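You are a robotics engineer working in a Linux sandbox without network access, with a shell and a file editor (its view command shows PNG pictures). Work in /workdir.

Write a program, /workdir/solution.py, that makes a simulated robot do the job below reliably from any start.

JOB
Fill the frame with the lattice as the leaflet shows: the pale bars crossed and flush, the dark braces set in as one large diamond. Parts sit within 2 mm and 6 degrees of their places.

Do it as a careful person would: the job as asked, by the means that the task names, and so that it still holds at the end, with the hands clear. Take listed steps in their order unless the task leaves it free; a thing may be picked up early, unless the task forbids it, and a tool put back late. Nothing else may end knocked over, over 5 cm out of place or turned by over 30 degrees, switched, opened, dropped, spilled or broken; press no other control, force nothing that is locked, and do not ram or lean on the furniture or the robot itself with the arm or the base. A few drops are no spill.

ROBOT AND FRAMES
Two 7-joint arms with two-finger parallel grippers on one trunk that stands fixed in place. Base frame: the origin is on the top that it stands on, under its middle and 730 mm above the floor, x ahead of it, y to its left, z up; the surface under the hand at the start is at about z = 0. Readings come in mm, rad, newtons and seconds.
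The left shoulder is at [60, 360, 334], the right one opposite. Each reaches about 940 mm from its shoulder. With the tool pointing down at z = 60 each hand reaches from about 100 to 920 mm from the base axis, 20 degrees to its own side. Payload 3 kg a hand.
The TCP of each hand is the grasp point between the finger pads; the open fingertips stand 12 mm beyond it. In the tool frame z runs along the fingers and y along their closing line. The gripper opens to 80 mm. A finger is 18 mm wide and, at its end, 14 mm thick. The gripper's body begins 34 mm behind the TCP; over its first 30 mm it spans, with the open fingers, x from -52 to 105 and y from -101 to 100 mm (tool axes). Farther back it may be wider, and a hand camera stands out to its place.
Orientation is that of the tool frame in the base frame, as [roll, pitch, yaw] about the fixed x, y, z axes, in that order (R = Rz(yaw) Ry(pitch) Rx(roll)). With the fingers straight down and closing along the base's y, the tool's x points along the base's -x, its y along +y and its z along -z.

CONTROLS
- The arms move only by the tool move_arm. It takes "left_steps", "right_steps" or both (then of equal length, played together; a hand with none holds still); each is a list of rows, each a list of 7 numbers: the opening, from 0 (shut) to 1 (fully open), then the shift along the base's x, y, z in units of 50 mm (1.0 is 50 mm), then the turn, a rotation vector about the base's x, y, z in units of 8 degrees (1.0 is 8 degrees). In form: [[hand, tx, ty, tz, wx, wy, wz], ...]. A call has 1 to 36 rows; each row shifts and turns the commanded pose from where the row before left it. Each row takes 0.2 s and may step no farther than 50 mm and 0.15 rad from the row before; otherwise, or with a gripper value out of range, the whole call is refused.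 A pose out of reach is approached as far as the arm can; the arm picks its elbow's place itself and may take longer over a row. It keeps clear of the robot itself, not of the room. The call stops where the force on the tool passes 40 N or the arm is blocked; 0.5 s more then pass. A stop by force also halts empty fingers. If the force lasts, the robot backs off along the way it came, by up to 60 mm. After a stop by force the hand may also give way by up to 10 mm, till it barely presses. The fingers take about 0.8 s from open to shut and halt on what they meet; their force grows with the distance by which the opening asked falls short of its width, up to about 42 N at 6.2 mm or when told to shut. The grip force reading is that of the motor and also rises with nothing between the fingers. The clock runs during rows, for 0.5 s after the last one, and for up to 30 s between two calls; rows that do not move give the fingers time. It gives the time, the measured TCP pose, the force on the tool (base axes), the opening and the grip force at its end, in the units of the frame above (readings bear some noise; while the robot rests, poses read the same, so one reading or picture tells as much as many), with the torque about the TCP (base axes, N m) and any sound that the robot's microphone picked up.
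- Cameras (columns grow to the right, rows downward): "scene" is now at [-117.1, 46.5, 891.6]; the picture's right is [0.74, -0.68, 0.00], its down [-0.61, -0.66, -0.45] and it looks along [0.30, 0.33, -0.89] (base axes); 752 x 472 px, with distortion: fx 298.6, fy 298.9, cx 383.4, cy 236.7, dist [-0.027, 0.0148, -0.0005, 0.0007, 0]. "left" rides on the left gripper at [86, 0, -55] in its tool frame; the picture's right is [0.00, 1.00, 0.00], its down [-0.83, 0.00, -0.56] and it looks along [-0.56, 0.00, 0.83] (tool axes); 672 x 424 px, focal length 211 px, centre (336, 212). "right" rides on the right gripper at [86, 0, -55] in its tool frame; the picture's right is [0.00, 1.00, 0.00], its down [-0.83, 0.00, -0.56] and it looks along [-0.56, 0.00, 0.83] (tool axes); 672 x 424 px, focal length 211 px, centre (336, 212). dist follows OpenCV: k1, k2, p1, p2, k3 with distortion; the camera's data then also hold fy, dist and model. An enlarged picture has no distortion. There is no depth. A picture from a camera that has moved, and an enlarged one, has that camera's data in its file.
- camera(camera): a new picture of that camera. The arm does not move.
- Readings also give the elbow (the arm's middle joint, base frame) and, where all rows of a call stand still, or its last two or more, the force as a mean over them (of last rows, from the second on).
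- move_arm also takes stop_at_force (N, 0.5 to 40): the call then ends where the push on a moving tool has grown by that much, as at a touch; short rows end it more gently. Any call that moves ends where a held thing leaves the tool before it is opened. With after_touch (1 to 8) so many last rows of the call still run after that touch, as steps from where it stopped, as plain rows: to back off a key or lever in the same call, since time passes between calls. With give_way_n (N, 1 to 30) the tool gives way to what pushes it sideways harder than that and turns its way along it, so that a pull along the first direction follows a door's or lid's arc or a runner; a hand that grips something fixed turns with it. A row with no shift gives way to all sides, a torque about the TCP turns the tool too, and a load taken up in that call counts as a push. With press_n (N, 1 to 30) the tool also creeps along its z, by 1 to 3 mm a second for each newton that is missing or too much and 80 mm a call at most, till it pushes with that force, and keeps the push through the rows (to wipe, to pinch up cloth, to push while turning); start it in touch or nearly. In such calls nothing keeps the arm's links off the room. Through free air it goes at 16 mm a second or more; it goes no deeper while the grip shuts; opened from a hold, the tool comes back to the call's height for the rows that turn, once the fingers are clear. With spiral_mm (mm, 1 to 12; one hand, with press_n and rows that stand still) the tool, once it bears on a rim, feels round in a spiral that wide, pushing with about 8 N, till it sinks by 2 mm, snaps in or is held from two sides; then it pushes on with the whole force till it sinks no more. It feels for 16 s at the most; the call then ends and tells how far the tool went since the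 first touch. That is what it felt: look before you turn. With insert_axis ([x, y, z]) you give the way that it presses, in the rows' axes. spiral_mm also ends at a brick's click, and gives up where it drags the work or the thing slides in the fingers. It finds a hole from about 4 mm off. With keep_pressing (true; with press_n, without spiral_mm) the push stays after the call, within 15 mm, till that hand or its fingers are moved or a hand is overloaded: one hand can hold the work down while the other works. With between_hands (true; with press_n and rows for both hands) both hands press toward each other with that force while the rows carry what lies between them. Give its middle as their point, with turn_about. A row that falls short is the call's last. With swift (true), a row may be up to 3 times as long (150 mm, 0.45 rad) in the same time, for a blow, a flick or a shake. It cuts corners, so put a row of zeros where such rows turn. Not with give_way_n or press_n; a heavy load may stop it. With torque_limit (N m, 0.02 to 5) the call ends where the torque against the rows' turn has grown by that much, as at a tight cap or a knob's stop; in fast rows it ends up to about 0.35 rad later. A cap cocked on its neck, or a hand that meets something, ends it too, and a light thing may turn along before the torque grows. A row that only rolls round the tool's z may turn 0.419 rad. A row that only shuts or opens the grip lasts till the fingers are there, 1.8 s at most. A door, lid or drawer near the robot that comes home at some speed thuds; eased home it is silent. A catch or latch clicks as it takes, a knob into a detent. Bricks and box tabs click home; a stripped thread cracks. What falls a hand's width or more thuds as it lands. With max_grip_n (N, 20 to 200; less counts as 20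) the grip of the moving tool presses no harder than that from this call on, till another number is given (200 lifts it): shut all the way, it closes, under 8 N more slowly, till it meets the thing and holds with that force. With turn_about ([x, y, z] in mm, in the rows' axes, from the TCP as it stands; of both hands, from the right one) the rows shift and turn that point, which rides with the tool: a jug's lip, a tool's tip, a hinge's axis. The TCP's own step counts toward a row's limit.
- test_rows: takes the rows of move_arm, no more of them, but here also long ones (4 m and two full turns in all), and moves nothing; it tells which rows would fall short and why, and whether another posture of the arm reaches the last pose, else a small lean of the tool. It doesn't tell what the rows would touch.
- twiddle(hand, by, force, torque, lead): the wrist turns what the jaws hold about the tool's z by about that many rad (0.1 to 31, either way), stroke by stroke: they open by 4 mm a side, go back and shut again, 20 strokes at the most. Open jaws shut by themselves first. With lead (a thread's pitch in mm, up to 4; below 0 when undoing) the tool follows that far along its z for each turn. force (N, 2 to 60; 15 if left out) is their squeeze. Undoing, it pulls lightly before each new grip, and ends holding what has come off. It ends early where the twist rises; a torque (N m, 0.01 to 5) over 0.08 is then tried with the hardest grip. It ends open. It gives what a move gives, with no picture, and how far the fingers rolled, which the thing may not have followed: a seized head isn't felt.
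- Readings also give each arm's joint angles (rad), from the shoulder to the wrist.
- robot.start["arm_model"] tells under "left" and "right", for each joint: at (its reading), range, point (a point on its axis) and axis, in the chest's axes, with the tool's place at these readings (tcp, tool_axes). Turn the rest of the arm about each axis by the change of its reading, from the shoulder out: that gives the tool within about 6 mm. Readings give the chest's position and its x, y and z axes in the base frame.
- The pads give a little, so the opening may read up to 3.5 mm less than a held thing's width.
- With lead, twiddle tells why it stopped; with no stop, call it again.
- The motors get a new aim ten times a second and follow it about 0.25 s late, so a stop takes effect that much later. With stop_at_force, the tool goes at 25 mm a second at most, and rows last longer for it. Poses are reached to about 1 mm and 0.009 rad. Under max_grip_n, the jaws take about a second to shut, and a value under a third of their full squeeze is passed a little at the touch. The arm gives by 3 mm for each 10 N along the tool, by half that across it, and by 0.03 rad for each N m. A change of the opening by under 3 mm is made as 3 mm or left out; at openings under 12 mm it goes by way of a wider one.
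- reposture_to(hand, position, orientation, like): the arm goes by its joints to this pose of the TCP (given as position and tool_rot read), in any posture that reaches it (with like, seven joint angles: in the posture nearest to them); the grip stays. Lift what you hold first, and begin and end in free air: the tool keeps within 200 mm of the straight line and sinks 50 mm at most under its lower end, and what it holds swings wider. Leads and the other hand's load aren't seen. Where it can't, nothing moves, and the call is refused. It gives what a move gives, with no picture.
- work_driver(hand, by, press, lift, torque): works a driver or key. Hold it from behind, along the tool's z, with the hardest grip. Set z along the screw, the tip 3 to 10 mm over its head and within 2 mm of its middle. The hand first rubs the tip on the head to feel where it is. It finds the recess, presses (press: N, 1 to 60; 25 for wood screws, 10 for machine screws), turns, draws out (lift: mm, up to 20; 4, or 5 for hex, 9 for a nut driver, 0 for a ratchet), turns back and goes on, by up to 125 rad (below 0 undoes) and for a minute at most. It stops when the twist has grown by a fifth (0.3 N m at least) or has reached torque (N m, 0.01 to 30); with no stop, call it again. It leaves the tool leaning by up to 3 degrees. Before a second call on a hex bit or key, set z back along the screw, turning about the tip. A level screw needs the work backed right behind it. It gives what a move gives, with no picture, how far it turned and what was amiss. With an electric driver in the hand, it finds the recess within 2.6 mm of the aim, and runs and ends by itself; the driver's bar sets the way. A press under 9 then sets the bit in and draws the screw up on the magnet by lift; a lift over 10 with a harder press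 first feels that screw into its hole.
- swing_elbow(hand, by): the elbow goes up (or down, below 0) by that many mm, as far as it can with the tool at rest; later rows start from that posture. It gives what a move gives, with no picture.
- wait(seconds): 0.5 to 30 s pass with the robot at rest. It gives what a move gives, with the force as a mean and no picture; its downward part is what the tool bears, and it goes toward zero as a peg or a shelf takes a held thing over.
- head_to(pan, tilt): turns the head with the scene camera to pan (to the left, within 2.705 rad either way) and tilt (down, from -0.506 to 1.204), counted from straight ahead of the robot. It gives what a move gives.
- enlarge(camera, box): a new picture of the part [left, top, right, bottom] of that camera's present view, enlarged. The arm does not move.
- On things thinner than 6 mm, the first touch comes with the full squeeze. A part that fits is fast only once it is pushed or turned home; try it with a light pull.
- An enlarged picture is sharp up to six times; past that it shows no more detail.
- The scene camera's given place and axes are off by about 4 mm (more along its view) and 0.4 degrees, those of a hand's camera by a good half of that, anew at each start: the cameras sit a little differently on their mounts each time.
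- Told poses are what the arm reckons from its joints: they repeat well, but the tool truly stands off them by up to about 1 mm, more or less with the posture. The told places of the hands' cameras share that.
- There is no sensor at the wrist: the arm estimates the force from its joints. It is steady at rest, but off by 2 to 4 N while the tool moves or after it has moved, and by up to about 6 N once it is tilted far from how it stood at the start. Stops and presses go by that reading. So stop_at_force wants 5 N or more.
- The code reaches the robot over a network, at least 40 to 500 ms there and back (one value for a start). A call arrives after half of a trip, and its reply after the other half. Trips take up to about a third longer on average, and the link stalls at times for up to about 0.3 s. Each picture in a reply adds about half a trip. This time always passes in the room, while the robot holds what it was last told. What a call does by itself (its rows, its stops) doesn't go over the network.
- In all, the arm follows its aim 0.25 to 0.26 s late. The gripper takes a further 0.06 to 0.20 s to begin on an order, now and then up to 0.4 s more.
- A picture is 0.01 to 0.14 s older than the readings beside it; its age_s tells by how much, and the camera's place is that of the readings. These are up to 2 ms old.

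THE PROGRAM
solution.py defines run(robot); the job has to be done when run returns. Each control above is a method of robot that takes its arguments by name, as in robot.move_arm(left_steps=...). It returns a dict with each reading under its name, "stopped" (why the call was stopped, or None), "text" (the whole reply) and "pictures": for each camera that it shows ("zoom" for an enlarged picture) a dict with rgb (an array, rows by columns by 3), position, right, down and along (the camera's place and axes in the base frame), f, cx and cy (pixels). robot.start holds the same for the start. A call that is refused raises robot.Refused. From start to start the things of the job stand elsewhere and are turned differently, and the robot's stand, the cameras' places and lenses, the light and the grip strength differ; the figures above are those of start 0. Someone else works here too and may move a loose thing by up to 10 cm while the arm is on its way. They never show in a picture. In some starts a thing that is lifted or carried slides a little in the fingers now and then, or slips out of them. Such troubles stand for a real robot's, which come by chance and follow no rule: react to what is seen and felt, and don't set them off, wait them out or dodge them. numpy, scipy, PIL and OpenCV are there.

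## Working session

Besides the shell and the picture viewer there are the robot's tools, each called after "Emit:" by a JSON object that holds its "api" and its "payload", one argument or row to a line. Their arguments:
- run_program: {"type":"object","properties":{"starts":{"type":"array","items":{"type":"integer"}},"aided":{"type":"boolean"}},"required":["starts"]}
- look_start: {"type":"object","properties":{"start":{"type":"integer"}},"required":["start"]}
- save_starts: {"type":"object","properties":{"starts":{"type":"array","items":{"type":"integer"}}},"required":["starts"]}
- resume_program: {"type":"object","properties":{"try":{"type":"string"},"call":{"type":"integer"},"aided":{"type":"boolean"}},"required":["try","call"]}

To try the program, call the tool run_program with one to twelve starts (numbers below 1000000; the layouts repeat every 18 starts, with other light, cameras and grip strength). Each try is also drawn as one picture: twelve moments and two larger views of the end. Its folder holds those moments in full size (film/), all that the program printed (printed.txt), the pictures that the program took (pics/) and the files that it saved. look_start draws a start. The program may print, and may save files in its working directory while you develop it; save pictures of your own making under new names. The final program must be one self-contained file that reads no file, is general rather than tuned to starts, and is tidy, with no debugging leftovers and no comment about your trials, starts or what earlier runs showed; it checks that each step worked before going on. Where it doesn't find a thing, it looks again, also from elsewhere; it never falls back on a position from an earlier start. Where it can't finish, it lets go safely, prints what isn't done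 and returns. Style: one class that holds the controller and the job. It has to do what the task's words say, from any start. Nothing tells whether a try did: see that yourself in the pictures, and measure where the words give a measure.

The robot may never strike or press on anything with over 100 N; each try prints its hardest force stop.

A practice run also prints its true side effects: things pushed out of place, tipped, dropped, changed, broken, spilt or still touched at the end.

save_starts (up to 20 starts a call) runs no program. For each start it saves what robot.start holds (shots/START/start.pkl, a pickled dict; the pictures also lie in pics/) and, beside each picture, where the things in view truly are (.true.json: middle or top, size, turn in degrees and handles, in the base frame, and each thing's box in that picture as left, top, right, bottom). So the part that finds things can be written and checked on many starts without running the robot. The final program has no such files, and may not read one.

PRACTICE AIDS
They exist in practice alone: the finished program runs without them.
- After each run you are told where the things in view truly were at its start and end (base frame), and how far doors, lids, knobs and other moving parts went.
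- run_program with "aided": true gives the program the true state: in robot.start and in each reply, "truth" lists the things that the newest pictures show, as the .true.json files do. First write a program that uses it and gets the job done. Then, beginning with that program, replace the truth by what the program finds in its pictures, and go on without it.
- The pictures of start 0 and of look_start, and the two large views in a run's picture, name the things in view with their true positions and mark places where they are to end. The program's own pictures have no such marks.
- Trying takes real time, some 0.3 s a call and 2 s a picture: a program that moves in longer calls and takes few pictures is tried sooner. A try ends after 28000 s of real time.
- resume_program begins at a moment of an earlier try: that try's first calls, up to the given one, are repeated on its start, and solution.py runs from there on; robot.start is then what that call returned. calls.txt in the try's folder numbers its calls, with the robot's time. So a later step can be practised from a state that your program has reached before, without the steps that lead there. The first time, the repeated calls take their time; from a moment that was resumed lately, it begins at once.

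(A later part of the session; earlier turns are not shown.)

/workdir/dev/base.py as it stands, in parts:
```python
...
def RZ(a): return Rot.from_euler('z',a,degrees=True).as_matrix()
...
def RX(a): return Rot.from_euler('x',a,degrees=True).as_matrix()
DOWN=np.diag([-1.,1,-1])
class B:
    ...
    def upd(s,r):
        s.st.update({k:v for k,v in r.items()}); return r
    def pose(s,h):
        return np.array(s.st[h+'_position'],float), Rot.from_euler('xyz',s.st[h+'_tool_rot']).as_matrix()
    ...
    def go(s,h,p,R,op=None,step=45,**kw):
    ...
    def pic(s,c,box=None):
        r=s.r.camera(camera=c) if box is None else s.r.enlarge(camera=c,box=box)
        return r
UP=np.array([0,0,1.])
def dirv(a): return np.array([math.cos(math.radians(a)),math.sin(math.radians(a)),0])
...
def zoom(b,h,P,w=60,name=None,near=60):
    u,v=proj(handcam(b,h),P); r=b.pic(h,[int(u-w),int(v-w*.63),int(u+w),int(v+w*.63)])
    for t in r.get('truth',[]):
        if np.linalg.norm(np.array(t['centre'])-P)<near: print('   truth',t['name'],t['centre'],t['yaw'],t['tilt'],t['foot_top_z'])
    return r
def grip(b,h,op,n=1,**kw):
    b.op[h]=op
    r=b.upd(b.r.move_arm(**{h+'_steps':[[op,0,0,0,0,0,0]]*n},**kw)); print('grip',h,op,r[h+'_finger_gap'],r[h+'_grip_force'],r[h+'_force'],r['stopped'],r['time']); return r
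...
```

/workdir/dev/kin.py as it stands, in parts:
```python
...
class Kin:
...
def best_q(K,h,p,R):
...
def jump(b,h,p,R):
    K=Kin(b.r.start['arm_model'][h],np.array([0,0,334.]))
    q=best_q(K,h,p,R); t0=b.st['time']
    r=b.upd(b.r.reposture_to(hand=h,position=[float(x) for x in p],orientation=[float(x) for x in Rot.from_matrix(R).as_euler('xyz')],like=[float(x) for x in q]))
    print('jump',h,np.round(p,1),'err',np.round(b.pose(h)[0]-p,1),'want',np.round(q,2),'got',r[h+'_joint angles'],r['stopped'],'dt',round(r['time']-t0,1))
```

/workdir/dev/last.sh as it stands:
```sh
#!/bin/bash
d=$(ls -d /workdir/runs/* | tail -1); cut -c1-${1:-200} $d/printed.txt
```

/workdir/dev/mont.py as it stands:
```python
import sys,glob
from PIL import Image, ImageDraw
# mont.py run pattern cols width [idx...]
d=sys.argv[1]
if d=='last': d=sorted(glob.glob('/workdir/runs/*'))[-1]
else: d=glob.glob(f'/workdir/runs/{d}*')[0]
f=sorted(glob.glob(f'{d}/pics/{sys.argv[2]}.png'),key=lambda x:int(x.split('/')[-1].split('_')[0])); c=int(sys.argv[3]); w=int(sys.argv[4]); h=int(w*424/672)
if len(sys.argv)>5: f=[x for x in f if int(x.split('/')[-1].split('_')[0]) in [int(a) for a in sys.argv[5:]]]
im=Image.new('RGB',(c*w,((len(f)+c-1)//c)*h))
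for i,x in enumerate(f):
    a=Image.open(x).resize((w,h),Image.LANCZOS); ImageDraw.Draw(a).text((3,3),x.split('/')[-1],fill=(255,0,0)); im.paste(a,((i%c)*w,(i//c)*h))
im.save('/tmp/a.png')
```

Emit:
{"api": "run_program", "payload": {
  "starts": [16],
  "aided": true
}}

```text
start 16: the program ran to its end; ended at 28 s after 25 calls; force stops 0; side effects: none; picture: runs/008_start16/film.png
truly, at the start (base frame, mm): notched bar middle [334.0, 470.0, 19.0], turned -90.0 degrees; notched bar middle [376.0, 470.0, 19.0], turned -90.0 degrees; notched bar middle [418.0, 470.0, 19.0], turned -90.0 degrees; notched bar middle [460.0, 470.0, 19.0], turned -90.0 degrees; pointed brace middle [189.0, 174.0, 3.0], turned -84.0 degrees; pointed brace middle [323.0, 42.0, 19.0], turned -47.0 degrees; pointed brace middle [482.0, 142.0, 19.0], turned -87.0 degrees; pointed brace middle [403.0, 67.0, 19.0], turned 14.0 degrees; pointed brace middle [403.0, -182.0, 19.0], turned 18.0 degrees; pointed brace middle [308.0, -208.0, 3.0], turned 17.0 degrees; pointed brace middle [226.0, -68.0, 19.0], turned 85.0 degrees; pointed brace middle [469.0, -167.0, 19.0], turned -95.0 degrees; lattice panel leaflet middle [637.0, 178.0, 133.0], turned -87.0 degrees; lattice panel parts board middle [355.0, 200.0, 8.0], turned -90.0 degrees; lattice frame middle [343.0, 200.0, 20.0], turned -90.0 degrees
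truly, at the end (base frame, mm): notched bar middle [250.0, 470.0, 19.0], turned -90.0 degrees; notched bar middle [334.0, 470.0, 19.0], turned -90.0 degrees; notched bar middle [376.0, 470.0, 19.0], turned -90.0 degrees; notched bar middle [418.0, 470.0, 19.0], turned -90.0 degrees; notched bar middle [460.0, 470.0, 19.0], turned -90.0 degrees; pointed brace middle [189.0, 174.0, 3.0], turned -84.0 degrees; pointed brace middle [323.0, 42.0, 19.0], turned -47.0 degrees; pointed brace middle [482.0, 142.0, 19.0], turned -87.0 degrees; pointed brace middle [403.0, 67.0, 19.0], turned 14.0 degrees; pointed brace middle [403.0, -182.0, 19.0], turned 18.0 degrees; pointed brace middle [308.0, -198.0, 3.0], turned 0.0 degrees; pointed brace middle [226.0, -68.0, 19.0], turned 85.0 degrees; pointed brace middle [469.0, -167.0, 19.0], turned -95.0 degrees; spindle block middle [290.0, -385.0, 11.0], turned -90.0 degrees; split spindle middle [316.0, -385.0, 82.0], turned 10.0 degrees; split spindle middle [264.0, -385.0, 82.0], turned -90.0 degrees
go right [ 450 -550  350] err [ 0.6  1.2 -0.2] 0.1  F [0.4, 0.5, -2.2] gap 80.1 0.0 t 4.2
jump left [ 312.  -197.7  118.8] err [-0.1 -0.7 -0.1] want [ 1.21  0.55 -0.05  1.84 -0.05  0.91  1.2 ] got [1.192, 0.552, -0.031, 1.834, -0.066, 0.92, 1.208] None dt 3.6
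go left [ 312.  -200.7   26.8] err [0.3 0.1 0.6] 0.2  F [-0.5, 0.1, 0.0] gap 80.1 0.0 t 9.1
go left [ 312.  -200.7   15.8] err [0.1 0.3 5.4] 0.7 stopped in row 10 (l F [-0.9, -0.2, 0.5] gap 80.1 0.1 t 11.8
tip [ 312.19640569 -237.92980393    2.88321746] outer [ 312.2229413  -251.74513192    0.6169411 ]
go left [ 312.  -198.7   24.8] err [0.  0.5 0.4] 0.7  F [0.1, 0.7, -0.4] gap 80.1 0.2 t 12.6
go left [ 312.  -196.7   22. ] err [ 0.  -0.5 -0.1] 0.3  F [-2.1, 0.3, 2.0] gap 79.8 0.1 t 13.5
   truth pointed brace [308.0, -208.0, 3.0] 17.0 90 [0.0, 5.0]
go left [ 312.  -171.7   22. ] err [-0.1  0.2  0. ] 0.3  F [-0.4, 0.0, -0.7] gap 80.1 0.0 t 16.2
   truth pointed brace [307.0, -200.0, 3.0] 5.0 90 [0.0, 5.0]
go left [ 312.  -168.2   22. ] err [-0.3 -0.4  0.1] 0.6  F [0.0, -0.7, -0.5] gap 80.1 0.1 t 17.6
   truth pointed brace [308.0, -198.0, 3.0] 0.0 90 [0.0, 5.0]
go left [ 312.  -167.8   26. ] err [ 0.2  0.6 -0.3] 0.2  F [0.1, -0.6, -0.2] gap 80.1 0.1 t 19.1
   truth pointed brace [308.0, -198.0, 3.0] 0.0 90 [0.0, 5.0]
go left [ 312.  -166.2   29.8] err [ 0.1 -0.5 -0.2] 0.4  F [0.0, -0.5, -1.2] gap 80.1 0.1 t 20.7
   truth pointed brace [308.0, -198.0, 3.0] 0.0 90 [0.0, 5.0]
go left [ 312.  -163.7   33. ] err [-0.2 -0.1  0.2] 0.3  F [-0.8, -0.5, -0.9] gap 80.1 0.1 t 22.2
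   truth pointed brace [308.0, -198.0, 3.0] 0.0 90 [0.0, 5.0]
go left [ 312.  -161.6   34.7] err [ 0.1 -0.2  0.3] 0.4  F [-0.3, -1.3, -1.0] gap 80.1 0.0 t 23.6
   truth pointed brace [308.0, -198.0, 3.0] 0.0 90 [0.0, 5.0]
go left [ 312.  -160.    35.7] err [ 0.3  0.7 -0. ] 0.3  F [-0.2, -0.1, -0.7] gap 80.1 0.0 t 24.7
   truth pointed brace [308.0, -198.0, 3.0] 0.0 90 [0.0, 5.0]
go left [ 312.  -158.2   33.8] err [-0.4 -0.4 -0.6] 0.4  F [-0.3, 0.9, 0.0] gap 80.1 0.1 t 26.0
   truth pointed brace [308.0, -198.0, 3.0] 0.0 90 [0.0, 5.0]
go left [ 312.  -167.7   34.8] err [0.2 0.3 0.3] 0.4  F [-0.5, 0.8, 0.2] gap 80.1 0.1 t 27.8
   truth pointed brace [308.0, -198.0, 3.0] 0.0 90 [0.0, 5.0]
```

```bash
cd /workdir; dev/last.sh 170 | head -14; python3 dev/mont.py last '*zoom' 4 336
```

```text
go right [ 450 -550  350] err [ 0.6  1.2 -0.2] 0.1  F [0.4, 0.5, -2.2] gap 80.1 0.0 t 4.2
jump left [ 312.  -197.7  118.8] err [-0.1 -0.7 -0.1] want [ 1.21  0.55 -0.05  1.84 -0.05  0.91  1.2 ] got [1.192, 0.552, -0.031, 1.834, -0.066, 0.92, 1.208] None dt 3.6
go left [ 312.  -200.7   26.8] err [0.3 0.1 0.6] 0.2  F [-0.5, 0.1, 0.0] gap 80.1 0.0 t 9.1
go left [ 312.  -200.7   15.8] err [0.1 0.3 5.4] 0.7 stopped in row 10 (l F [-0.9, -0.2, 0.5] gap 80.1 0.1 t 11.8
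tip [ 312.19640569 -237.92980393    2.88321746] outer [ 312.2229413  -251.74513192    0.6169411 ]
go left [ 312.  -198.7   24.8] err [0.  0.5 0.4] 0.7  F [0.1, 0.7, -0.4] gap 80.1 0.2 t 12.6
go left [ 312.  -196.7   22. ] err [ 0.  -0.5 -0.1] 0.3  F [-2.1, 0.3, 2.0] gap 79.8 0.1 t 13.5
   truth pointed brace [308.0, -208.0, 3.0] 17.0 90 [0.0, 5.0]
go left [ 312.  -171.7   22. ] err [-0.1  0.2  0. ] 0.3  F [-0.4, 0.0, -0.7] gap 80.1 0.0 t 16.2
   truth pointed brace [307.0, -200.0, 3.0] 5.0 90 [0.0, 5.0]
go left [ 312.  -168.2   22. ] err [-0.3 -0.4  0.1] 0.6  F [0.0, -0.7, -0.5] gap 80.1 0.1 t 17.6
   truth pointed brace [308.0, -198.0, 3.0] 0.0 90 [0.0, 5.0]
go left [ 312.  -167.8   26. ] err [ 0.2  0.6 -0.3] 0.2  F [0.1, -0.6, -0.2] gap 80.1 0.1 t 19.1
   truth pointed brace [308.0, -198.0, 3.0] 0.0 90 [0.0, 5.0]
```

View /tmp/a.png

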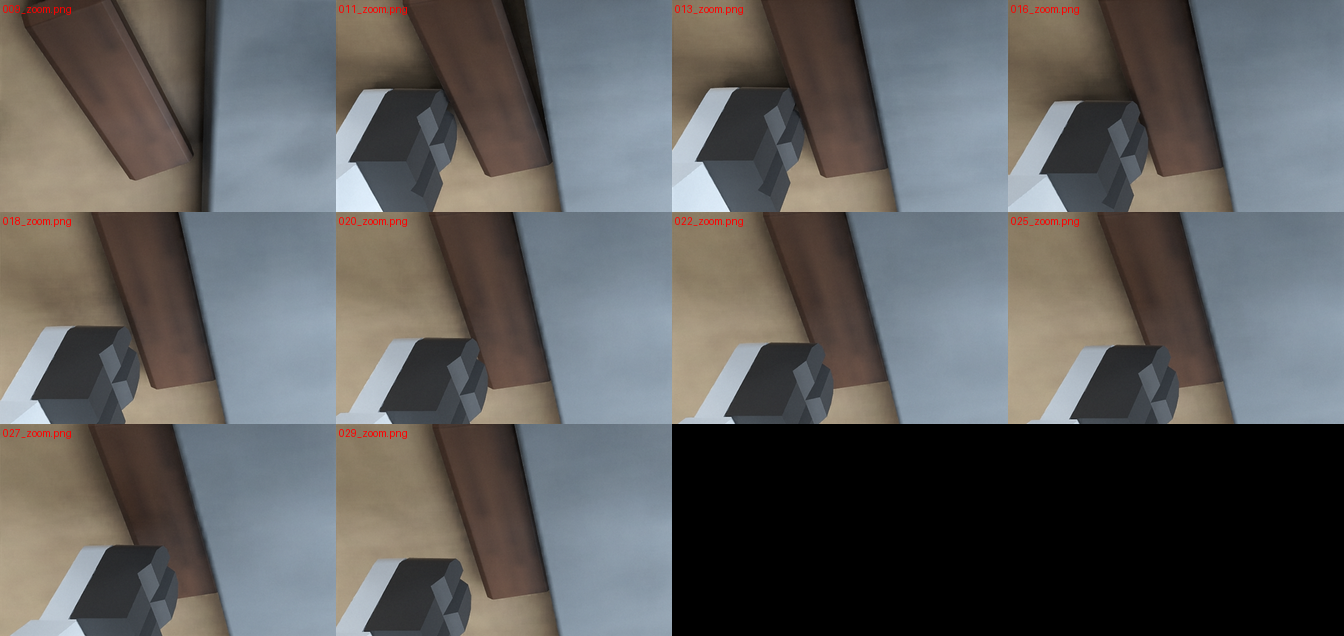

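```bash
cd /workdir; cat > dev/e5.py <<'EOF'
def run(robot):
    b=B(robot); h='left'
    wall=-190.; X=312
    b.go('right',[450,-550,350],DOWN)
    R=DOWN; tip=np.array([0,14,12.])
    def at(y,z,**k): return b.go(h,np.array([X,y,z])-R@tip,R,**k)
    grip(b,h,0,max_grip_n=25)
    jump(b,h,np.array([X,-235,100])-R@tip,R)
    at(-230,5); r=at(-230,-3,step=1,stop_at_force=5); p,Rr=b.pose(h); print('tip',p+Rr@tip); z0=(p+Rr@tip)[2]
    at(-228,4); at(-225,z0+0.3)
    C=np.array([X,wall-8,5])
    at(wall-19,z0+.3,step=3)
    at(wall-12,z0+.3,step=1,stop_at_force=7);  p,Rr=b.pose(h); print('tip',p+Rr@tip); y0=(p+Rr@tip)[1]; zoom(b,h,C,70)
    piv=y0+16
    for a in (8,16,30,45,55,62):
        rad=14.8; t=math.radians(a)
        at(piv-rad*math.cos(t),z0+.3+rad*math.sin(t),step=1.5); zoom(b,h,C,70)
    at(piv-5.5,13,step=2); zoom(b,h,C,70)
    at(wall-15,16,step=3); zoom(b,h,C,70)
EOF
cat dev/base.py dev/kin.py dev/e5.py > solution.py
```

```text
(no output)
```

Emit:
{"api": "run_program", "payload": {
  "starts": [16],
  "aided": true
}}

```text
start 16: the program ran to its end; ended at 30 s after 26 calls; force stops 0; side effects: none; picture: runs/009_start16/film.png
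truly, at the start (base frame, mm): notched bar middle [334.0, 470.0, 19.0], turned -90.0 degrees; notched bar middle [376.0, 470.0, 19.0], turned -90.0 degrees; notched bar middle [418.0, 470.0, 19.0], turned -90.0 degrees; notched bar middle [460.0, 470.0, 19.0], turned -90.0 degrees; pointed brace middle [189.0, 174.0, 3.0], turned -84.0 degrees; pointed brace middle [323.0, 42.0, 19.0], turned -47.0 degrees; pointed brace middle [482.0, 142.0, 19.0], turned -87.0 degrees; pointed brace middle [403.0, 67.0, 19.0], turned 14.0 degrees; pointed brace middle [403.0, -182.0, 19.0], turned 18.0 degrees; pointed brace middle [308.0, -208.0, 3.0], turned 17.0 degrees; pointed brace middle [226.0, -68.0, 19.0], turned 85.0 degrees; pointed brace middle [469.0, -167.0, 19.0], turned -95.0 degrees; lattice panel leaflet middle [637.0, 178.0, 133.0], turned -87.0 degrees; lattice panel parts board middle [355.0, 200.0, 8.0], turned -90.0 degrees; lattice frame middle [343.0, 200.0, 20.0], turned -90.0 degrees
truly, at the end (base frame, mm): notched bar middle [334.0, 471.0, 19.0], turned -90.0 degrees; notched bar middle [376.0, 471.0, 19.0], turned -90.0 degrees; notched bar middle [418.0, 472.0, 19.0], turned -90.0 degrees; notched bar middle [460.0, 472.0, 19.0], turned -90.0 degrees; pointed brace middle [189.0, 174.0, 3.0], turned -84.0 degrees; pointed brace middle [324.0, 44.0, 19.0], turned -46.0 degrees; pointed brace middle [482.0, 144.0, 19.0], turned -87.0 degrees; pointed brace middle [403.0, 69.0, 19.0], turned 14.0 degrees; pointed brace middle [403.0, -180.0, 19.0], turned 18.0 degrees; pointed brace middle [310.0, -191.0, 8.0], turned -1.0 degrees; pointed brace middle [226.0, -67.0, 19.0], turned 85.0 degrees; pointed brace middle [470.0, -165.0, 19.0], turned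 -95.0 degrees; spindle block middle [290.0, -385.0, 11.0], turned -90.0 degrees; split spindle middle [316.0, -385.0, 82.0], turned 10.0 degrees; split spindle middle [264.0, -385.0, 82.0], turned -90.0 degrees; turned knob middle [275.0, -462.0, 193.0], turned -90.0 degrees
go right [ 450 -550  350] err [ 0.6  1.2 -0.2] 0.1  F [0.4, 0.5, -2.2] gap 80.1 0.0 t 4.2
grip left 0 0.0 16.6 [-0.1, -0.4, -0.8] None 6.0
jump left [ 312. -249.  112.] err [-0.2  0.   0.2] want [ 1.2   0.61 -0.03  1.78  0.02  0.75  1.16] got [1.178, 0.614, 0.002, 1.78, 0.0, 0.747, 1.176] None dt 3.7
go left [ 312. -244.   17.] err [0.4 0.  0.3] 0.2  F [-0.9, -0.2, -0.4] gap 0.0 16.5 t 11.0
go left [ 312. -244.    9.] err [0.4 0.3 3.5] 0.2 stopped in row 7 (le F [-0.6, 0.9, -0.9] gap 0.0 16.2 t 13.2
tip [ 312.39822216 -229.71910903    0.47774212]
go left [ 312. -242.   16.] err [-0.1 -0.4  0.3] 0.6  F [-0.4, -0.2, -0.6] gap 0.0 16.3 t 14.0
go left [ 312.  -239.    12.8] err [ 0.2 -0.4  0. ] 0.4  F [-0.4, 0.2, -1.2] gap 0.0 16.5 t 14.9
go left [ 312.  -223.    12.8] err [-0.1  0.5 -0.3] 0.2  F [-0.4, -0.3, -1.1] gap 0.0 16.5 t 16.8
go left [ 312.  -216.    12.8] err [ 0.2 -3.   1.1] 0.4  F [-0.2, -6.2, -2.2] gap 0.0 16.7 t 18.8
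tip [ 312.25001173 -205.07950535    1.8079643 ]
   truth pointed brace [308.0, -198.0, 3.0] 0.0 86 [0.0, 6.0]
go left [ 312.  -217.7   14.8] err [-0.5 -0.4 -0.7] 0.4  F [0.0, -6.5, -1.5] gap 0.0 16.1 t 20.2
   truth pointed brace [307.0, -198.0, 3.0] 0.0 85 [0.0, 7.0]
go left [ 312.  -217.3   16.9] err [-0.4 -0.3  1. ] 0.2  F [-0.3, -7.6, -0.1] gap 0.0 15.7 t 21.5
   truth pointed brace [307.0, -198.0, 5.0] 0.0 70 [0.0, 11.0]
go left [ 312.  -215.9   20.2] err [0.3 0.5 1.2] 0.2  F [-1.1, -0.6, 1.3] gap 0.0 16.7 t 22.9
   truth pointed brace [310.0, -193.0, 8.0] -1.0 5 [0.0, 16.0]
go left [ 312.  -213.5   23.2] err [ 0.   2.4 -2.8] 0.3  F [-0.1, -0.3, -0.9] gap 0.0 16.7 t 24.2
   truth pointed brace [310.0, -191.0, 8.0] -1.0 16 [0.0, 17.0]
go left [ 312.  -211.6   24.9] err [ 0.   0.9 -0.1] 0.5  F [-0.2, 1.0, -1.3] gap 0.0 16.7 t 25.9
   truth pointed brace [310.0, -191.0, 8.0] -1.0 16 [0.0, 17.0]
go left [ 312.  -210.    25.8] err [ 0.  -0.9 -0.1] 0.4  F [0.0, 1.1, -1.3] gap 0.0 16.3 t 27.1
   truth pointed brace [310.0, -191.0, 8.0] -1.0 16 [0.0, 17.0]
go left [ 312.  -208.6   25. ] err [0.2 0.6 0.1] 0.4  F [0.0, -0.7, -1.0] gap 0.0 16.0 t 28.4
   truth pointed brace [310.0, -191.0, 8.0] -1.0 16 [0.0, 17.0]
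go left [ 312. -219.   28.] err [-0.2 -0.1  0.2] 0.2  F [-0.3, 1.2, -0.8] gap 0.0 16.5 t 30.1
   truth pointed brace [310.0, -191.0, 8.0] -1.0 16 [0.0, 17.0]
```

```bash
cd /workdir; dev/last.sh 170 | head -12; python3 dev/mont.py last '*zoom' 5 268
```

```text
go right [ 450 -550  350] err [ 0.6  1.2 -0.2] 0.1  F [0.4, 0.5, -2.2] gap 80.1 0.0 t 4.2
grip left 0 0.0 16.6 [-0.1, -0.4, -0.8] None 6.0
jump left [ 312. -249.  112.] err [-0.2  0.   0.2] want [ 1.2   0.61 -0.03  1.78  0.02  0.75  1.16] got [1.178, 0.614, 0.002, 1.78, 0.0, 0.747, 1.176] None dt 3.7
go left [ 312. -244.   17.] err [0.4 0.  0.3] 0.2  F [-0.9, -0.2, -0.4] gap 0.0 16.5 t 11.0
go left [ 312. -244.    9.] err [0.4 0.3 3.5] 0.2 stopped in row 7 (le F [-0.6, 0.9, -0.9] gap 0.0 16.2 t 13.2
tip [ 312.39822216 -229.71910903    0.47774212]
go left [ 312. -242.   16.] err [-0.1 -0.4  0.3] 0.6  F [-0.4, -0.2, -0.6] gap 0.0 16.3 t 14.0
go left [ 312.  -239.    12.8] err [ 0.2 -0.4  0. ] 0.4  F [-0.4, 0.2, -1.2] gap 0.0 16.5 t 14.9
go left [ 312.  -223.    12.8] err [-0.1  0.5 -0.3] 0.2  F [-0.4, -0.3, -1.1] gap 0.0 16.5 t 16.8
go left [ 312.  -216.    12.8] err [ 0.2 -3.   1.1] 0.4  F [-0.2, -6.2, -2.2] gap 0.0 16.7 t 18.8
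tip [ 312.25001173 -205.07950535    1.8079643 ]
   truth pointed brace [308.0, -198.0, 3.0] 0.0 86 [0.0, 6.0]
```

View /tmp/a.png

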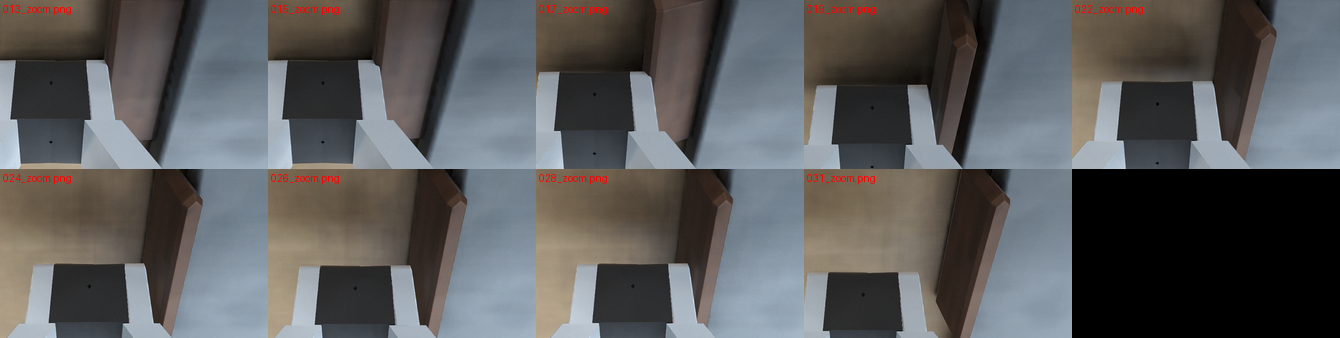

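```bash
cd /workdir
cat >> dev/base.py <<'EOF'
class C:
    """command-tracking mover"""
    def __init__(s,b,h): s.b=b; s.h=h; s.sync()
    def sync(s): s.p,s.R=s.b.pose(s.h)
    def path(s,poses,step=45,op=None,**kw):
        rows=[]; p,R=s.p,s.R
        if op is not None: s.b.op[s.h]=op
        for P,RR in poses:
            rows+=s.b.rows(s.h,P,RR,None,step,p,R); p,R=np.array(P,float),RR
        while rows:
            r=s.b.upd(s.b.r.move_arm(**{s.h+'_steps':[[float(x) for x in q] for q in rows[:36]]},**kw)); rows=rows[36:]
            if r['stopped']: break
        s.p,s.R=p,R
        if r['stopped'] or np.linalg.norm(s.b.pose(s.h)[0]-p)>6: s.sync()
        return r
def truth(b,P,near=60,cam='left'):
    r=b.pic(cam); t=sorted(r['truth'],key=lambda t:np.linalg.norm(np.array(t['centre'])-P))[0]
    bd=[u['centre'] for u in r['truth'] if 'board' in u['name']]
    return t,bd
EOF
cat > dev/e6.py <<'EOF'
def run(robot):
    b=B(robot); h='left'
    wall=-190.; X=312
    b.go('right',[450,-550,350],DOWN)
    grip(b,h,0,max_grip_n=25)
    for face in ('side','back'):
        R,tip=(RZ(-90)@DOWN,np.array([9,0,12.])) if face=='side' else (DOWN,np.array([0,14,12.]))
        jump(b,h,np.array([X,-235,80])-R@tip,R); c=C(b,h)
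        def at(pts,**k):
            r=c.path([(np.array([X,y,z])-R@tip,R) for y,z in pts],**k); p,Rr=b.pose(h)
            return np.round((p+Rr@tip)[1:],1).tolist(),r[h+'_force']
        for sq,lift in ((1.0,7),(2.0,7),(1.5,10),(0.5,7),(1.5,5)):
            at([(wall-45,30),(wall-45,5)]); at([(wall-42,0.9),(wall-22,0.9)],step=4)
            a1=at([(wall-16+sq,0.9)],step=2.5)
            a2=at([(wall-16+sq+0.3,3.5),(wall-16+sq+lift**2/32,0.9+lift)],step=2.5); t,bd=truth(b,[X,wall-8,5])
            a3=at([(wall-10,2+lift),(wall-6,2+lift)],step=2.5); t2,bd=truth(b,[X,wall-8,5])
            a4=at([(wall-14,2+lift)],step=5); t3,bd=truth(b,[X,wall-8,5])
            print(face,sq,lift,a1,a2,t['tilt'],a3,t2['tilt'],'end',t3['centre'],t3['tilt'],t3['yaw'],bd)
            if t3['tilt']<45 or t3['tilt']>135:
                w=2*abs(tip[:2]).max()
                at([(wall-14,25),(wall+w+8,25),(wall+w+8,12.8)],step=15); at([(wall+w-9,12.8)],step=4); at([(wall+w-9,30)])
                X=t3['centre'][0]
        at([(wall-30,80)])
EOF
cat dev/base.py dev/kin.py dev/e6.py > solution.py
```

```text
(no output)
```

Emit:
{"api": "run_program", "payload": {
  "starts": [16],
  "aided": true
}}

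```text
start 16: the program ran to its end; ended at 109 s after 96 calls; force stops 0; side effects: none; picture: runs/010_start16/film.png
truly, at the start (base frame, mm): notched bar middle [334.0, 470.0, 19.0], turned -90.0 degrees; notched bar middle [376.0, 470.0, 19.0], turned -90.0 degrees; notched bar middle [418.0, 470.0, 19.0], turned -90.0 degrees; notched bar middle [460.0, 470.0, 19.0], turned -90.0 degrees; pointed brace middle [189.0, 174.0, 3.0], turned -84.0 degrees; pointed brace middle [323.0, 42.0, 19.0], turned -47.0 degrees; pointed brace middle [482.0, 142.0, 19.0], turned -87.0 degrees; pointed brace middle [403.0, 67.0, 19.0], turned 14.0 degrees; pointed brace middle [403.0, -182.0, 19.0], turned 18.0 degrees; pointed brace middle [308.0, -208.0, 3.0], turned 17.0 degrees; pointed brace middle [226.0, -68.0, 19.0], turned 85.0 degrees; pointed brace middle [469.0, -167.0, 19.0], turned -95.0 degrees; lattice panel leaflet middle [637.0, 178.0, 133.0], turned -87.0 degrees; lattice panel parts board middle [355.0, 200.0, 8.0], turned -90.0 degrees; lattice frame middle [343.0, 200.0, 20.0], turned -90.0 degrees
truly, at the end (base frame, mm): notched bar middle [250.0, 472.0, 19.0], turned -90.0 degrees; pointed brace middle [189.0, 174.0, 3.0], turned -84.0 degrees; pointed brace middle [323.0, 44.0, 19.0], turned -47.0 degrees; pointed brace middle [403.0, 70.0, 19.0], turned 14.0 degrees; pointed brace middle [403.0, -179.0, 19.0], turned 18.0 degrees; pointed brace middle [307.0, -195.0, 3.0], turned 0.0 degrees; pointed brace middle [226.0, -66.0, 19.0], turned 85.0 degrees; pointed brace middle [469.0, -165.0, 19.0], turned -95.0 degrees; split spindle middle [316.0, -385.0, 82.0], turned 10.0 degrees; split spindle middle [264.0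, -385.0, 82.0], turned -90.0 degrees; spindle block middle [290.0, -385.0, 11.0], turned -90.0 degrees; turned knob middle [275.0, -462.0, 193.0], turned -90.0 degrees; top rail middle [275.0, -580.0, 166.0], turned -90.0 degrees; spindle middle [275.0, -509.0, 96.0], turned -90.0 degrees; spindle middle [275.0, -556.0, 96.0], turned -90.0 degrees; spindle middle [275.0, -603.0, 96.0], turned -90.0 degrees
go right [ 450 -550  350] err [ 0.6  1.2 -0.2] 0.1  F [0.4, 0.5, -2.2] gap 80.1 0.0 t 4.2
grip left 0 0.0 16.6 [-0.1, -0.4, -0.8] None 6.0
jump left [ 312. -244.   92.] err [-0.2 -0.2  0.2] want [ 1.18  0.64 -0.01  1.8   0.01  0.7  -0.4 ] got [1.171, 0.642, 0.005, 1.792, -0.012, 0.712, -0.384] None dt 3.7
side 1.0 7 ([-205.8, 0.9], [-0.1, -2.9, -0.1]) ([-203.4, 7.6], [-1.3, 0.2, -1.4]) 90 ([-195.5, 9.0], [-0.2, -0.2, -1.0]) 90 end [308.0, -198.0, 3.0] 90 0.0 []
side 2.0 7 ([-205.7, 1.6], [0.7, -6.1, -0.9]) ([-202.1, 7.8], [0.1, 0.4, -1.9]) 90 ([-195.6, 9.3], [-0.4, 0.2, -1.6]) 90 end [308.0, -198.0, 3.0] 90 0.0 []
side 1.5 10 ([-205.8, 1.4], [0.0, -3.4, -0.7]) ([-201.5, 11.0], [-1.3, 0.7, -1.7]) 90 ([-195.9, 11.9], [-1.1, -0.1, -1.7]) 90 end [308.0, -198.0, 3.0] 90 0.0 []
side 0.5 7 ([-205.6, 1.5], [-1.4, -2.2, -0.8]) ([-203.2, 8.3], [-0.5, 0.4, -1.0]) 90 ([-195.7, 9.5], [-0.5, 0.1, -1.3]) 90 end [308.0, -198.0, 3.0] 90 0.0 []
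side 1.5 5 ([-205.7, 2.2], [0.8, -5.2, -0.3]) ([-203.1, 6.0], [-0.5, -0.8, -0.8]) 90 ([-195.7, 8.2], [-0.1, -0.1, -1.3]) 90 end [308.0, -198.0, 3.0] 90 0.0 []
jump left [ 312. -249.   92.] err [-0.5 -0.4 -0.2] want [ 1.2   0.65 -0.02  1.78  0.02  0.71  1.16] got [1.196, 0.653, -0.019, 1.775, 0.017, 0.714, 1.168] None dt 3.0
back 1.0 7 ([-205.2, 1.0], [-0.1, 0.3, -0.2]) ([-203.7, 9.4], [-0.7, -2.6, 0.1]) 61 ([-195.5, 9.5], [-0.7, -0.3, -1.4]) 90 end [307.0, -197.0, 3.0] 90 0.0 []
back 2.0 7 ([-204.2, 1.5], [-1.6, -2.4, -1.8]) ([-203.4, 9.6], [-1.4, -3.9, 0.3]) 60 ([-196.0, 9.8], [0.8, -0.3, -1.3]) 90 end [307.0, -195.0, 3.0] 90 0.0 []
back 1.5 10 ([-204.1, 1.5], [-0.6, -0.4, -0.1]) ([-201.4, 11.9], [-0.5, 0.0, -0.6]) 90 ([-195.4, 12.6], [-0.6, 0.3, -0.2]) 90 end [307.0, -195.0, 3.0] 90 0.0 []
back 0.5 7 ([-205.4, 1.4], [-1.2, 0.0, -0.2]) ([-202.8, 8.2], [-0.8, 0.0, -1.2]) 90 ([-195.8, 9.8], [-0.4, 0.5, -2.1]) 90 end [307.0, -195.0, 3.0] 90 0.0 []
back 1.5 5 ([-204.1, 1.9], [-0.8, 0.2, -0.2]) ([-203.3, 6.6], [-0.2, -0.8, 0.0]) 90 ([-195.2, 7.9], [-0.8, 0.2, -0.3]) 90 end [307.0, -195.0, 3.0] 90 0.0 []
```

```bash
cd /workdir
cat >> dev/base.py <<'EOF'
def frame_tool(y,z):
    y=np.array(y,float); z=np.array(z,float); return np.c_[np.cross(y,z),y,z]
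def tst(b,h,poses):
    p,R=b.pose(h); rows=[]
    for P,RR in poses:
        rows.append([b.op[h]]+[float(x) for x in np.r_[(P-p)/50,np.degrees(Rot.from_matrix(RR@R.T).as_rotvec())/8]]); p,R=P,RR
    return b.r.test_rows(**{h+'_steps':rows})['text'][:160]
EOF
cat > dev/e7.py <<'EOF'
def run(robot):
    b=B(robot); h='left'
    b.go('right',[450,-550,350],DOWN)
    grip(b,h,0,max_grip_n=25)
    R=DOWN; P=np.array([305,-213,17.])
    jump(b,h,P+[0,0,60],R); c=C(b,h)
    c.path([(P+[0,0,4],R)]); r=c.path([(P+[0,0,-1.2],R)],step=2.5); print(r['left_position'],r['left_force'])
    r=c.path([(P+[30,-30,-1.2],R)],step=5); print(r['left_position'],r['left_force'])
    c.path([(P+[30,-30,50],R)]); t,_=truth(b,P); print(t)
    Cn=np.array(t['centre'],float); Cn[2]=2.5; L=dirv(t['yaw']); L*=np.sign(L[0]); W=np.cross(UP,L)
    al=math.radians(25)
    # A leans to -L, camera on -L side
    zA=-math.cos(al)*UP+math.sin(al)*L; RA=frame_tool(W,zA); print(RA)
    corner=np.array([9,0,12.]); pA=Cn-21*L-[0,0,1.7]-RA@corner
    grip(b,h,0.36)
    c.path([(pA+[0,0,40],RA),(pA+[0,0,5],RA)]); r=c.path([(pA,RA)],step=2.5); print(r['left_position']-pA,r['left_force'])
    grip(b,h,0); zoom(b,h,Cn,90)
    c.path([(pA+[0,0,60],RA)],step=15); zoom(b,h,Cn+[0,0,60],90,near=30)
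    P0=np.c_[L,W,UP]; relR=P0.T@RA; relp=P0.T@(pA-Cn)
    H=np.array([400,-60,110.])
    P1=RX(-45)   # T leans to +y ; W = (0,.7,-.7)
    c.path([(H+P1@relp,P1@relR)],step=25); print(b.st['left_position'],c.p,b.st['left_joint angles'])
    zoom(b,h,H,90,near=30)
    L1,W1,T1=P1.T
    for be in (25,):
        be=math.radians(be); zB=math.cos(be)*W1-math.sin(be)*L1; RB=frame_tool(T1,zB)
        if RB[:,0]@L1>0: RB=frame_tool(-T1,zB)
        pB=H+19*L1-8*W1
        grip(b,'right',0.3)
        jump(b,'right',pB-110*zB,RB); cb=C(b,'right')
        print(tst(b,'right',[(pB-40*zB,RB),(pB-20*zB,RB),(pB,RB)]))
        cb.path([(pB-25*zB,RB)]); zoom(b,'right',H,100,near=30)
        r=cb.path([(pB,RB)],step=8); print(r['right_position']-pB,r['right_force'],r['stopped'])
        b.pic('right'); b.pic('left')
        grip(b,'right',0,max_grip_n=25); print(b.st['left_force'])
        grip(b,h,0.4)
        c.path([(c.p-70*c.R[:,2],c.R)],step=20); zoom(b,'right',H,100,near=30)
EOF
cat dev/base.py dev/kin.py dev/e7.py > solution.py
```

```text
(no output)
```

Emit:
{"api": "run_program", "payload": {
  "starts": [16],
  "aided": true
}}

```text
start 16: the program ran to its end; ended at 38 s after 29 calls; force stops 0; side effects: none; picture: runs/011_start16/film.png
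truly, at the start (base frame, mm): notched bar middle [334.0, 470.0, 19.0], turned -90.0 degrees; notched bar middle [376.0, 470.0, 19.0], turned -90.0 degrees; notched bar middle [418.0, 470.0, 19.0], turned -90.0 degrees; notched bar middle [460.0, 470.0, 19.0], turned -90.0 degrees; pointed brace middle [189.0, 174.0, 3.0], turned -84.0 degrees; pointed brace middle [323.0, 42.0, 19.0], turned -47.0 degrees; pointed brace middle [482.0, 142.0, 19.0], turned -87.0 degrees; pointed brace middle [403.0, 67.0, 19.0], turned 14.0 degrees; pointed brace middle [403.0, -182.0, 19.0], turned 18.0 degrees; pointed brace middle [308.0, -208.0, 3.0], turned 17.0 degrees; pointed brace middle [226.0, -68.0, 19.0], turned 85.0 degrees; pointed brace middle [469.0, -167.0, 19.0], turned -95.0 degrees; lattice panel leaflet middle [637.0, 178.0, 133.0], turned -87.0 degrees; lattice panel parts board middle [355.0, 200.0, 8.0], turned -90.0 degrees; lattice frame middle [343.0, 200.0, 20.0], turned -90.0 degrees
truly, at the end (base frame, mm): notched bar middle [250.0, 470.0, 19.0], turned -90.0 degrees; notched bar middle [177.0, 470.0, 9.0], turned 69.0 degrees; notched bar middle [334.0, 470.0, 19.0], turned -90.0 degrees; notched bar middle [376.0, 470.0, 19.0], turned -90.0 degrees; notched bar middle [418.0, 470.0, 19.0], turned -90.0 degrees; notched bar middle [460.0, 470.0, 19.0], turned -90.0 degrees; pointed brace middle [189.0, 174.0, 3.0], turned -84.0 degrees; pointed brace middle [323.0, 42.0, 19.0], turned -47.0 degrees; pointed brace middle [482.0, 142.0, 19.0], turned -87.0 degrees; pointed brace middle [403.0, 67.0, 19.0], turned 14.0 degrees; pointed brace middle [403.0, -182.0, 19.0], turned 18.0 degrees; pointed brace middle [377.0, -92.0, 17.0], turned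 17.0 degrees; pointed brace middle [226.0, -68.0, 19.0], turned 85.0 degrees; pointed brace middle [469.0, -167.0, 19.0], turned -95.0 degrees; lattice frame middle [343.0, 200.0, 20.0], turned -90.0 degrees; lattice panel parts board middle [355.0, 200.0, 8.0], turned -90.0 degrees
go right [ 450 -550  350] err [0.6 0.3 0.2] 0.1  F [0.2, 0.3, -2.6] gap 80.1 0.0 t 4.2
grip left 0 0.0 16.6 [0.1, -0.8, -0.2] None 6.1
jump left [ 305. -213.   77.] err [-0.2  0.5 -0.3] want [ 1.19  0.6  -0.02  1.93  0.02  0.62  1.15] got [1.169, 0.593, -0.003, 1.934, 0.002, 0.611, 1.169] None dt 3.8
[305.5, -213.6, 17.6] [-0.8, 0.8, 1.9]
[334.8, -242.9, 17.2] [-1.3, 1.7, 2.2]
{'name': 'pointed brace', 'centre': [326.0, -227.0, 3.0], 'size': [57.0, 5.0, 16.0], 'yaw': 17.0, 'tilt': 90, 'foot_top_z': [0.0, 5.0]}
[[-0.86670645 -0.2923717   0.40415185]
 [-0.26497875  0.95630476  0.12356162]
 [-0.42261826  0.         -0.90630779]]
grip left 0.36 29.1 0.1 [-1.8, 1.6, -0.6] None 17.3
[-0.0681359  -0.06226352  0.0207422 ] [-1.8, 0.2, 0.8]
grip left 0 15.0 20.9 [-1.8, 0.1, 0.8] None 21.1
   truth pointed brace [326.0, -227.0, 3.0] 17.0 90 [0.0, 5.0]
   truth pointed brace [327.0, -227.0, 62.0] 17.0 90 [60.0, 65.0]
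[366.0, -91.4, 110.6] [366.  -91.4 110.6] [1.395, 0.49, -0.389, 2.557, -0.009, -0.565, 1.328]
grip right 0.3 24.3 0.1 [0.2, 1.2, -0.3] None 28.1
jump right [ 465.5 -136.2  186.2] err [ 0.   0.3 -0.5] want [ 0.19  0.18  0.04  2.31  0.87  1.21 -0.52] got [0.244, 0.185, -0.014, 2.311, 0.88, 1.213, -0.527] None dt 2.3
every row is in reach
[ 4.8        -5.44314575  3.14314575] [13.2, -9.0, 4.7] None
grip right 0 0.0 14.9 [14.8, -7.9, 4.9] None 34.9
[-14.3, 9.1, -4.8]
grip left 0.4 32.1 0.0 [-13.4, 8.8, -5.7] None 36.4
```

```bash
cd /workdir; dev/last.sh 170 | head -8; python3 dev/mont.py last '0[0-9][0-9]_[zr]*' 3 400
```

```text
go right [ 450 -550  350] err [0.6 0.3 0.2] 0.1  F [0.2, 0.3, -2.6] gap 80.1 0.0 t 4.2
grip left 0 0.0 16.6 [0.1, -0.8, -0.2] None 6.1
jump left [ 305. -213.   77.] err [-0.2  0.5 -0.3] want [ 1.19  0.6  -0.02  1.93  0.02  0.62  1.15] got [1.169, 0.593, -0.003, 1.934, 0.002, 0.611, 1.169] None dt 3.8
[305.5, -213.6, 17.6] [-0.8, 0.8, 1.9]
[334.8, -242.9, 17.2] [-1.3, 1.7, 2.2]
{'name': 'pointed brace', 'centre': [326.0, -227.0, 3.0], 'size': [57.0, 5.0, 16.0], 'yaw': 17.0, 'tilt': 90, 'foot_top_z': [0.0, 5.0]}
[[-0.86670645 -0.2923717   0.40415185]
 [-0.26497875  0.95630476  0.12356162]
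```

View /tmp/a.png

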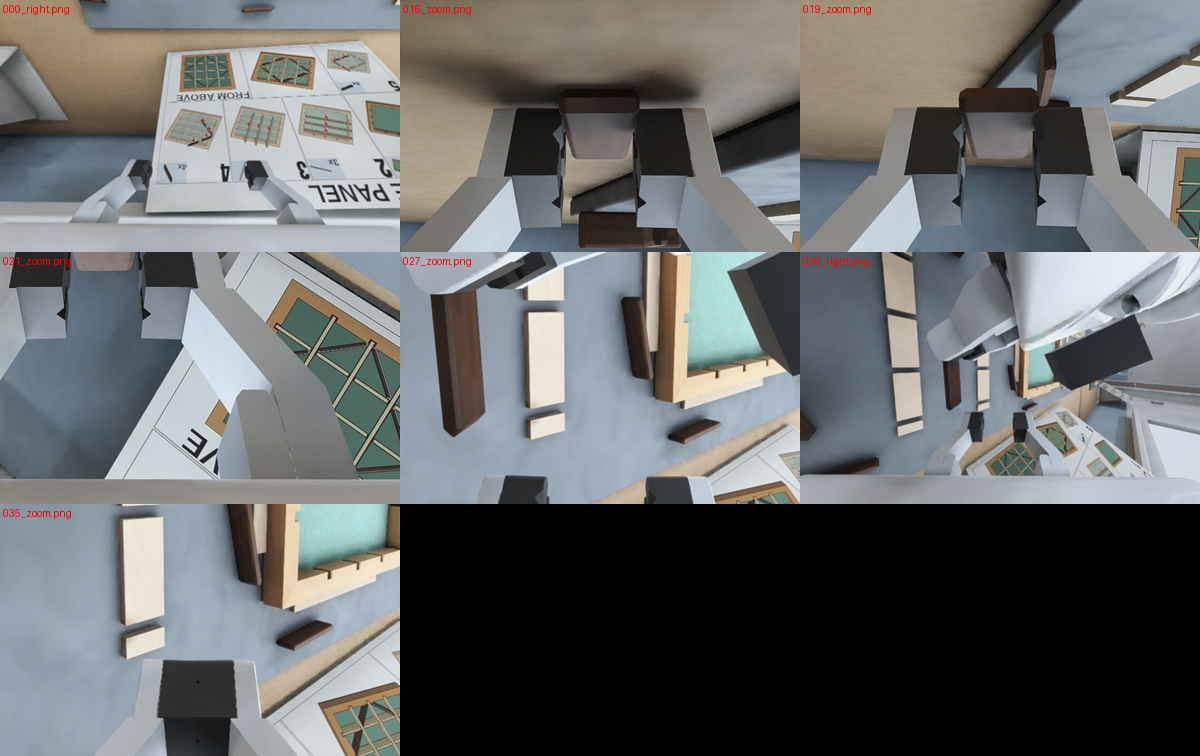

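```bash
cd /workdir; cat > dev/ho.py <<'EOF'
exec(open('/workdir/dev/base.py').read()); exec(open('/workdir/dev/kin.py').read())
st=pickle.load(open('/workdir/shots/16/start.pkl','rb'))
K={h:Kin(st['arm_model'][h],np.array([0,0,334.])) for h in ('left','right')}
al=math.radians(25); E=np.eye(3); L,W,T=E
res=[]
def mg(h,p,R):
    q=best_q(K[h],h,p,R)
    return (-1,q) if q is None else (np.minimum(q-K[h].rng[:,0],K[h].rng[:,1]-q).min(),q)
for yaw in range(0,360,30):
  for sw in (1,-1):
    for hx in (400,):
      P1=RZ(yaw)@RX(-45*sw); H=np.array([hx,0,110.])
      zA=-math.cos(al)*T+math.sin(al)*L; zB=math.cos(al)*W*sw-math.sin(al)*L
      out=[]
      for s in (1,-1): out.append(mg('left',H+P1@(-20*L+12*T),P1@frame_tool(s*W,zA)))
      for s in (1,-1): out.append(mg('right',H+P1@(19*L-8*sw*W),P1@frame_tool(s*T,zB)))
      print(yaw,sw,hx,'zA',np.round(P1@zA,2),'zB',np.round(P1@zB,2),[round(float(o[0]),2) for o in out])
EOF
time python3 dev/ho.py
```

```text
0 1 400 zA [ 0.42 -0.64 -0.64] zB [-0.42  0.64 -0.64] [0.08, 0.09, 0.75, 0.66]
0 -1 400 zA [ 0.42  0.64 -0.64] zB [-0.42 -0.64 -0.64] [0.68, 0.92, 0.99, 0.99]
30 1 400 zA [ 0.69 -0.34 -0.64] zB [-0.69  0.34 -0.64] [0.43, 0.42, 1.02, 0.52]
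30 -1 400 zA [ 0.05  0.77 -0.64] zB [-0.05 -0.77 -0.64] [0.66, 1.13, 1.06, 1.07]
60 1 400 zA [ 0.77  0.05 -0.64] zB [-0.77 -0.05 -0.64] [0.57, 0.57, 1.08, 0.29]
60 -1 400 zA [-0.34  0.69 -0.64] zB [ 0.34 -0.69 -0.64] [0.52, 1.01, 1.05, 1.06]
90 1 400 zA [ 0.64  0.42 -0.64] zB [-0.64 -0.42 -0.64] [0.77, 0.78, 1.0, 0.4]
90 -1 400 zA [-0.64  0.42 -0.64] zB [ 0.64 -0.42 -0.64] [0.39, 0.99, 0.77, 0.78]
120 1 400 zA [ 0.34  0.69 -0.64] zB [-0.34 -0.69 -0.64] [1.05, 1.06, 1.02, 0.52]
120 -1 400 zA [-0.77  0.05 -0.64] zB [ 0.77 -0.05 -0.64] [0.29, 1.08, 0.58, 0.58]
150 1 400 zA [-0.05  0.77 -0.64] zB [ 0.05 -0.77 -0.64] [1.06, 1.07, 1.13, 0.66]
150 -1 400 zA [-0.69 -0.34 -0.64] zB [ 0.69  0.34 -0.64] [0.52, 1.02, 0.43, 0.41]
180 1 400 zA [-0.42  0.64 -0.64] zB [ 0.42 -0.64 -0.64] [0.99, 0.99, 0.91, 0.68]
180 -1 400 zA [-0.42 -0.64 -0.64] zB [ 0.42  0.64 -0.64] [0.65, 0.75, 0.08, 0.09]
210 1 400 zA [-0.69  0.34 -0.64] zB [ 0.69 -0.34 -0.64] [1.02, 0.75, 0.65, 0.65]
210 -1 400 zA [-0.05 -0.77 -0.64] zB [ 0.05  0.77 -0.64] [0.52, 0.55, 0.49, 0.43]
240 1 400 zA [-0.77 -0.05 -0.64] zB [ 0.77  0.05 -0.64] [1.14, 0.52, 0.5, 0.49]
240 -1 400 zA [ 0.34 -0.69 -0.64] zB [-0.34  0.69 -0.64] [0.1, 0.31, 0.62, 0.33]
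270 1 400 zA [-0.64 -0.42 -0.64] zB [ 0.64  0.42 -0.64] [0.89, 0.37, 0.14, 0.14]
270 -1 400 zA [ 0.64 -0.42 -0.64] zB [-0.64  0.42 -0.64] [0.15, 0.14, 0.88, 0.38]
300 1 400 zA [-0.34 -0.69 -0.64] zB [ 0.34  0.69 -0.64] [0.62, 0.32, 0.34, 0.14]
300 -1 400 zA [ 0.77 -0.05 -0.64] zB [-0.77  0.05 -0.64] [0.48, 0.49, 1.15, 0.52]
330 1 400 zA [ 0.05 -0.77 -0.64] zB [-0.05  0.77 -0.64] [0.48, 0.42, 0.56, 0.53]
330 -1 400 zA [ 0.69  0.34 -0.64] zB [-0.69 -0.34 -0.64] [0.65, 0.64, 1.03, 0.75]
real	0m3.715s
user	0m3.889s
sys	0m0.024s
```

```bash
cd /workdir; python3 - <<'EOF'
s=open('dev/e7.py').read()
s=s.replace("H=np.array([400,-60,110.])","H=np.array([420,-40,100.])").replace("P1=RX(-45) ","P1=RZ(-30)@RX(-45) ").replace("-1.2],R)","-2.2],R)")
s+='''
    P2=frame_tool([0,1,0],[0,0,1]) 
    relR=P1.T@RB; relp=P1.T@(pB-H)
    c.path([(c.p+[0,200,100],c.R)])
    P2=np.c_[dirv(-30),-UP,np.cross(dirv(-30),-UP)]
    S=np.array([400,-55,19.])
    cb.path([(S+[0,0,40]+P2@relp,P2@relR),(S+[0,0,5]+P2@relp,P2@relR)],step=20)
    zoom(b,'right',S,100,near=30)
    r=cb.path([(S+[0,0,-3]+P2@relp,P2@relR)],step=2,stop_at_force=5); print(r['right_position']-S-P2@relp,r['stopped'])
    zoom(b,'right',S,100,near=30)
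    grip(b,'right',0.25)
    cb.path([(cb.p+[0,0,30],cb.R)],step=10);zoom(b,'right',S,100,near=30)
'''
open('dev/e7.py','w').write(s)
EOF
cat dev/base.py dev/kin.py dev/e7.py > solution.py
```

```text
(no output)
```

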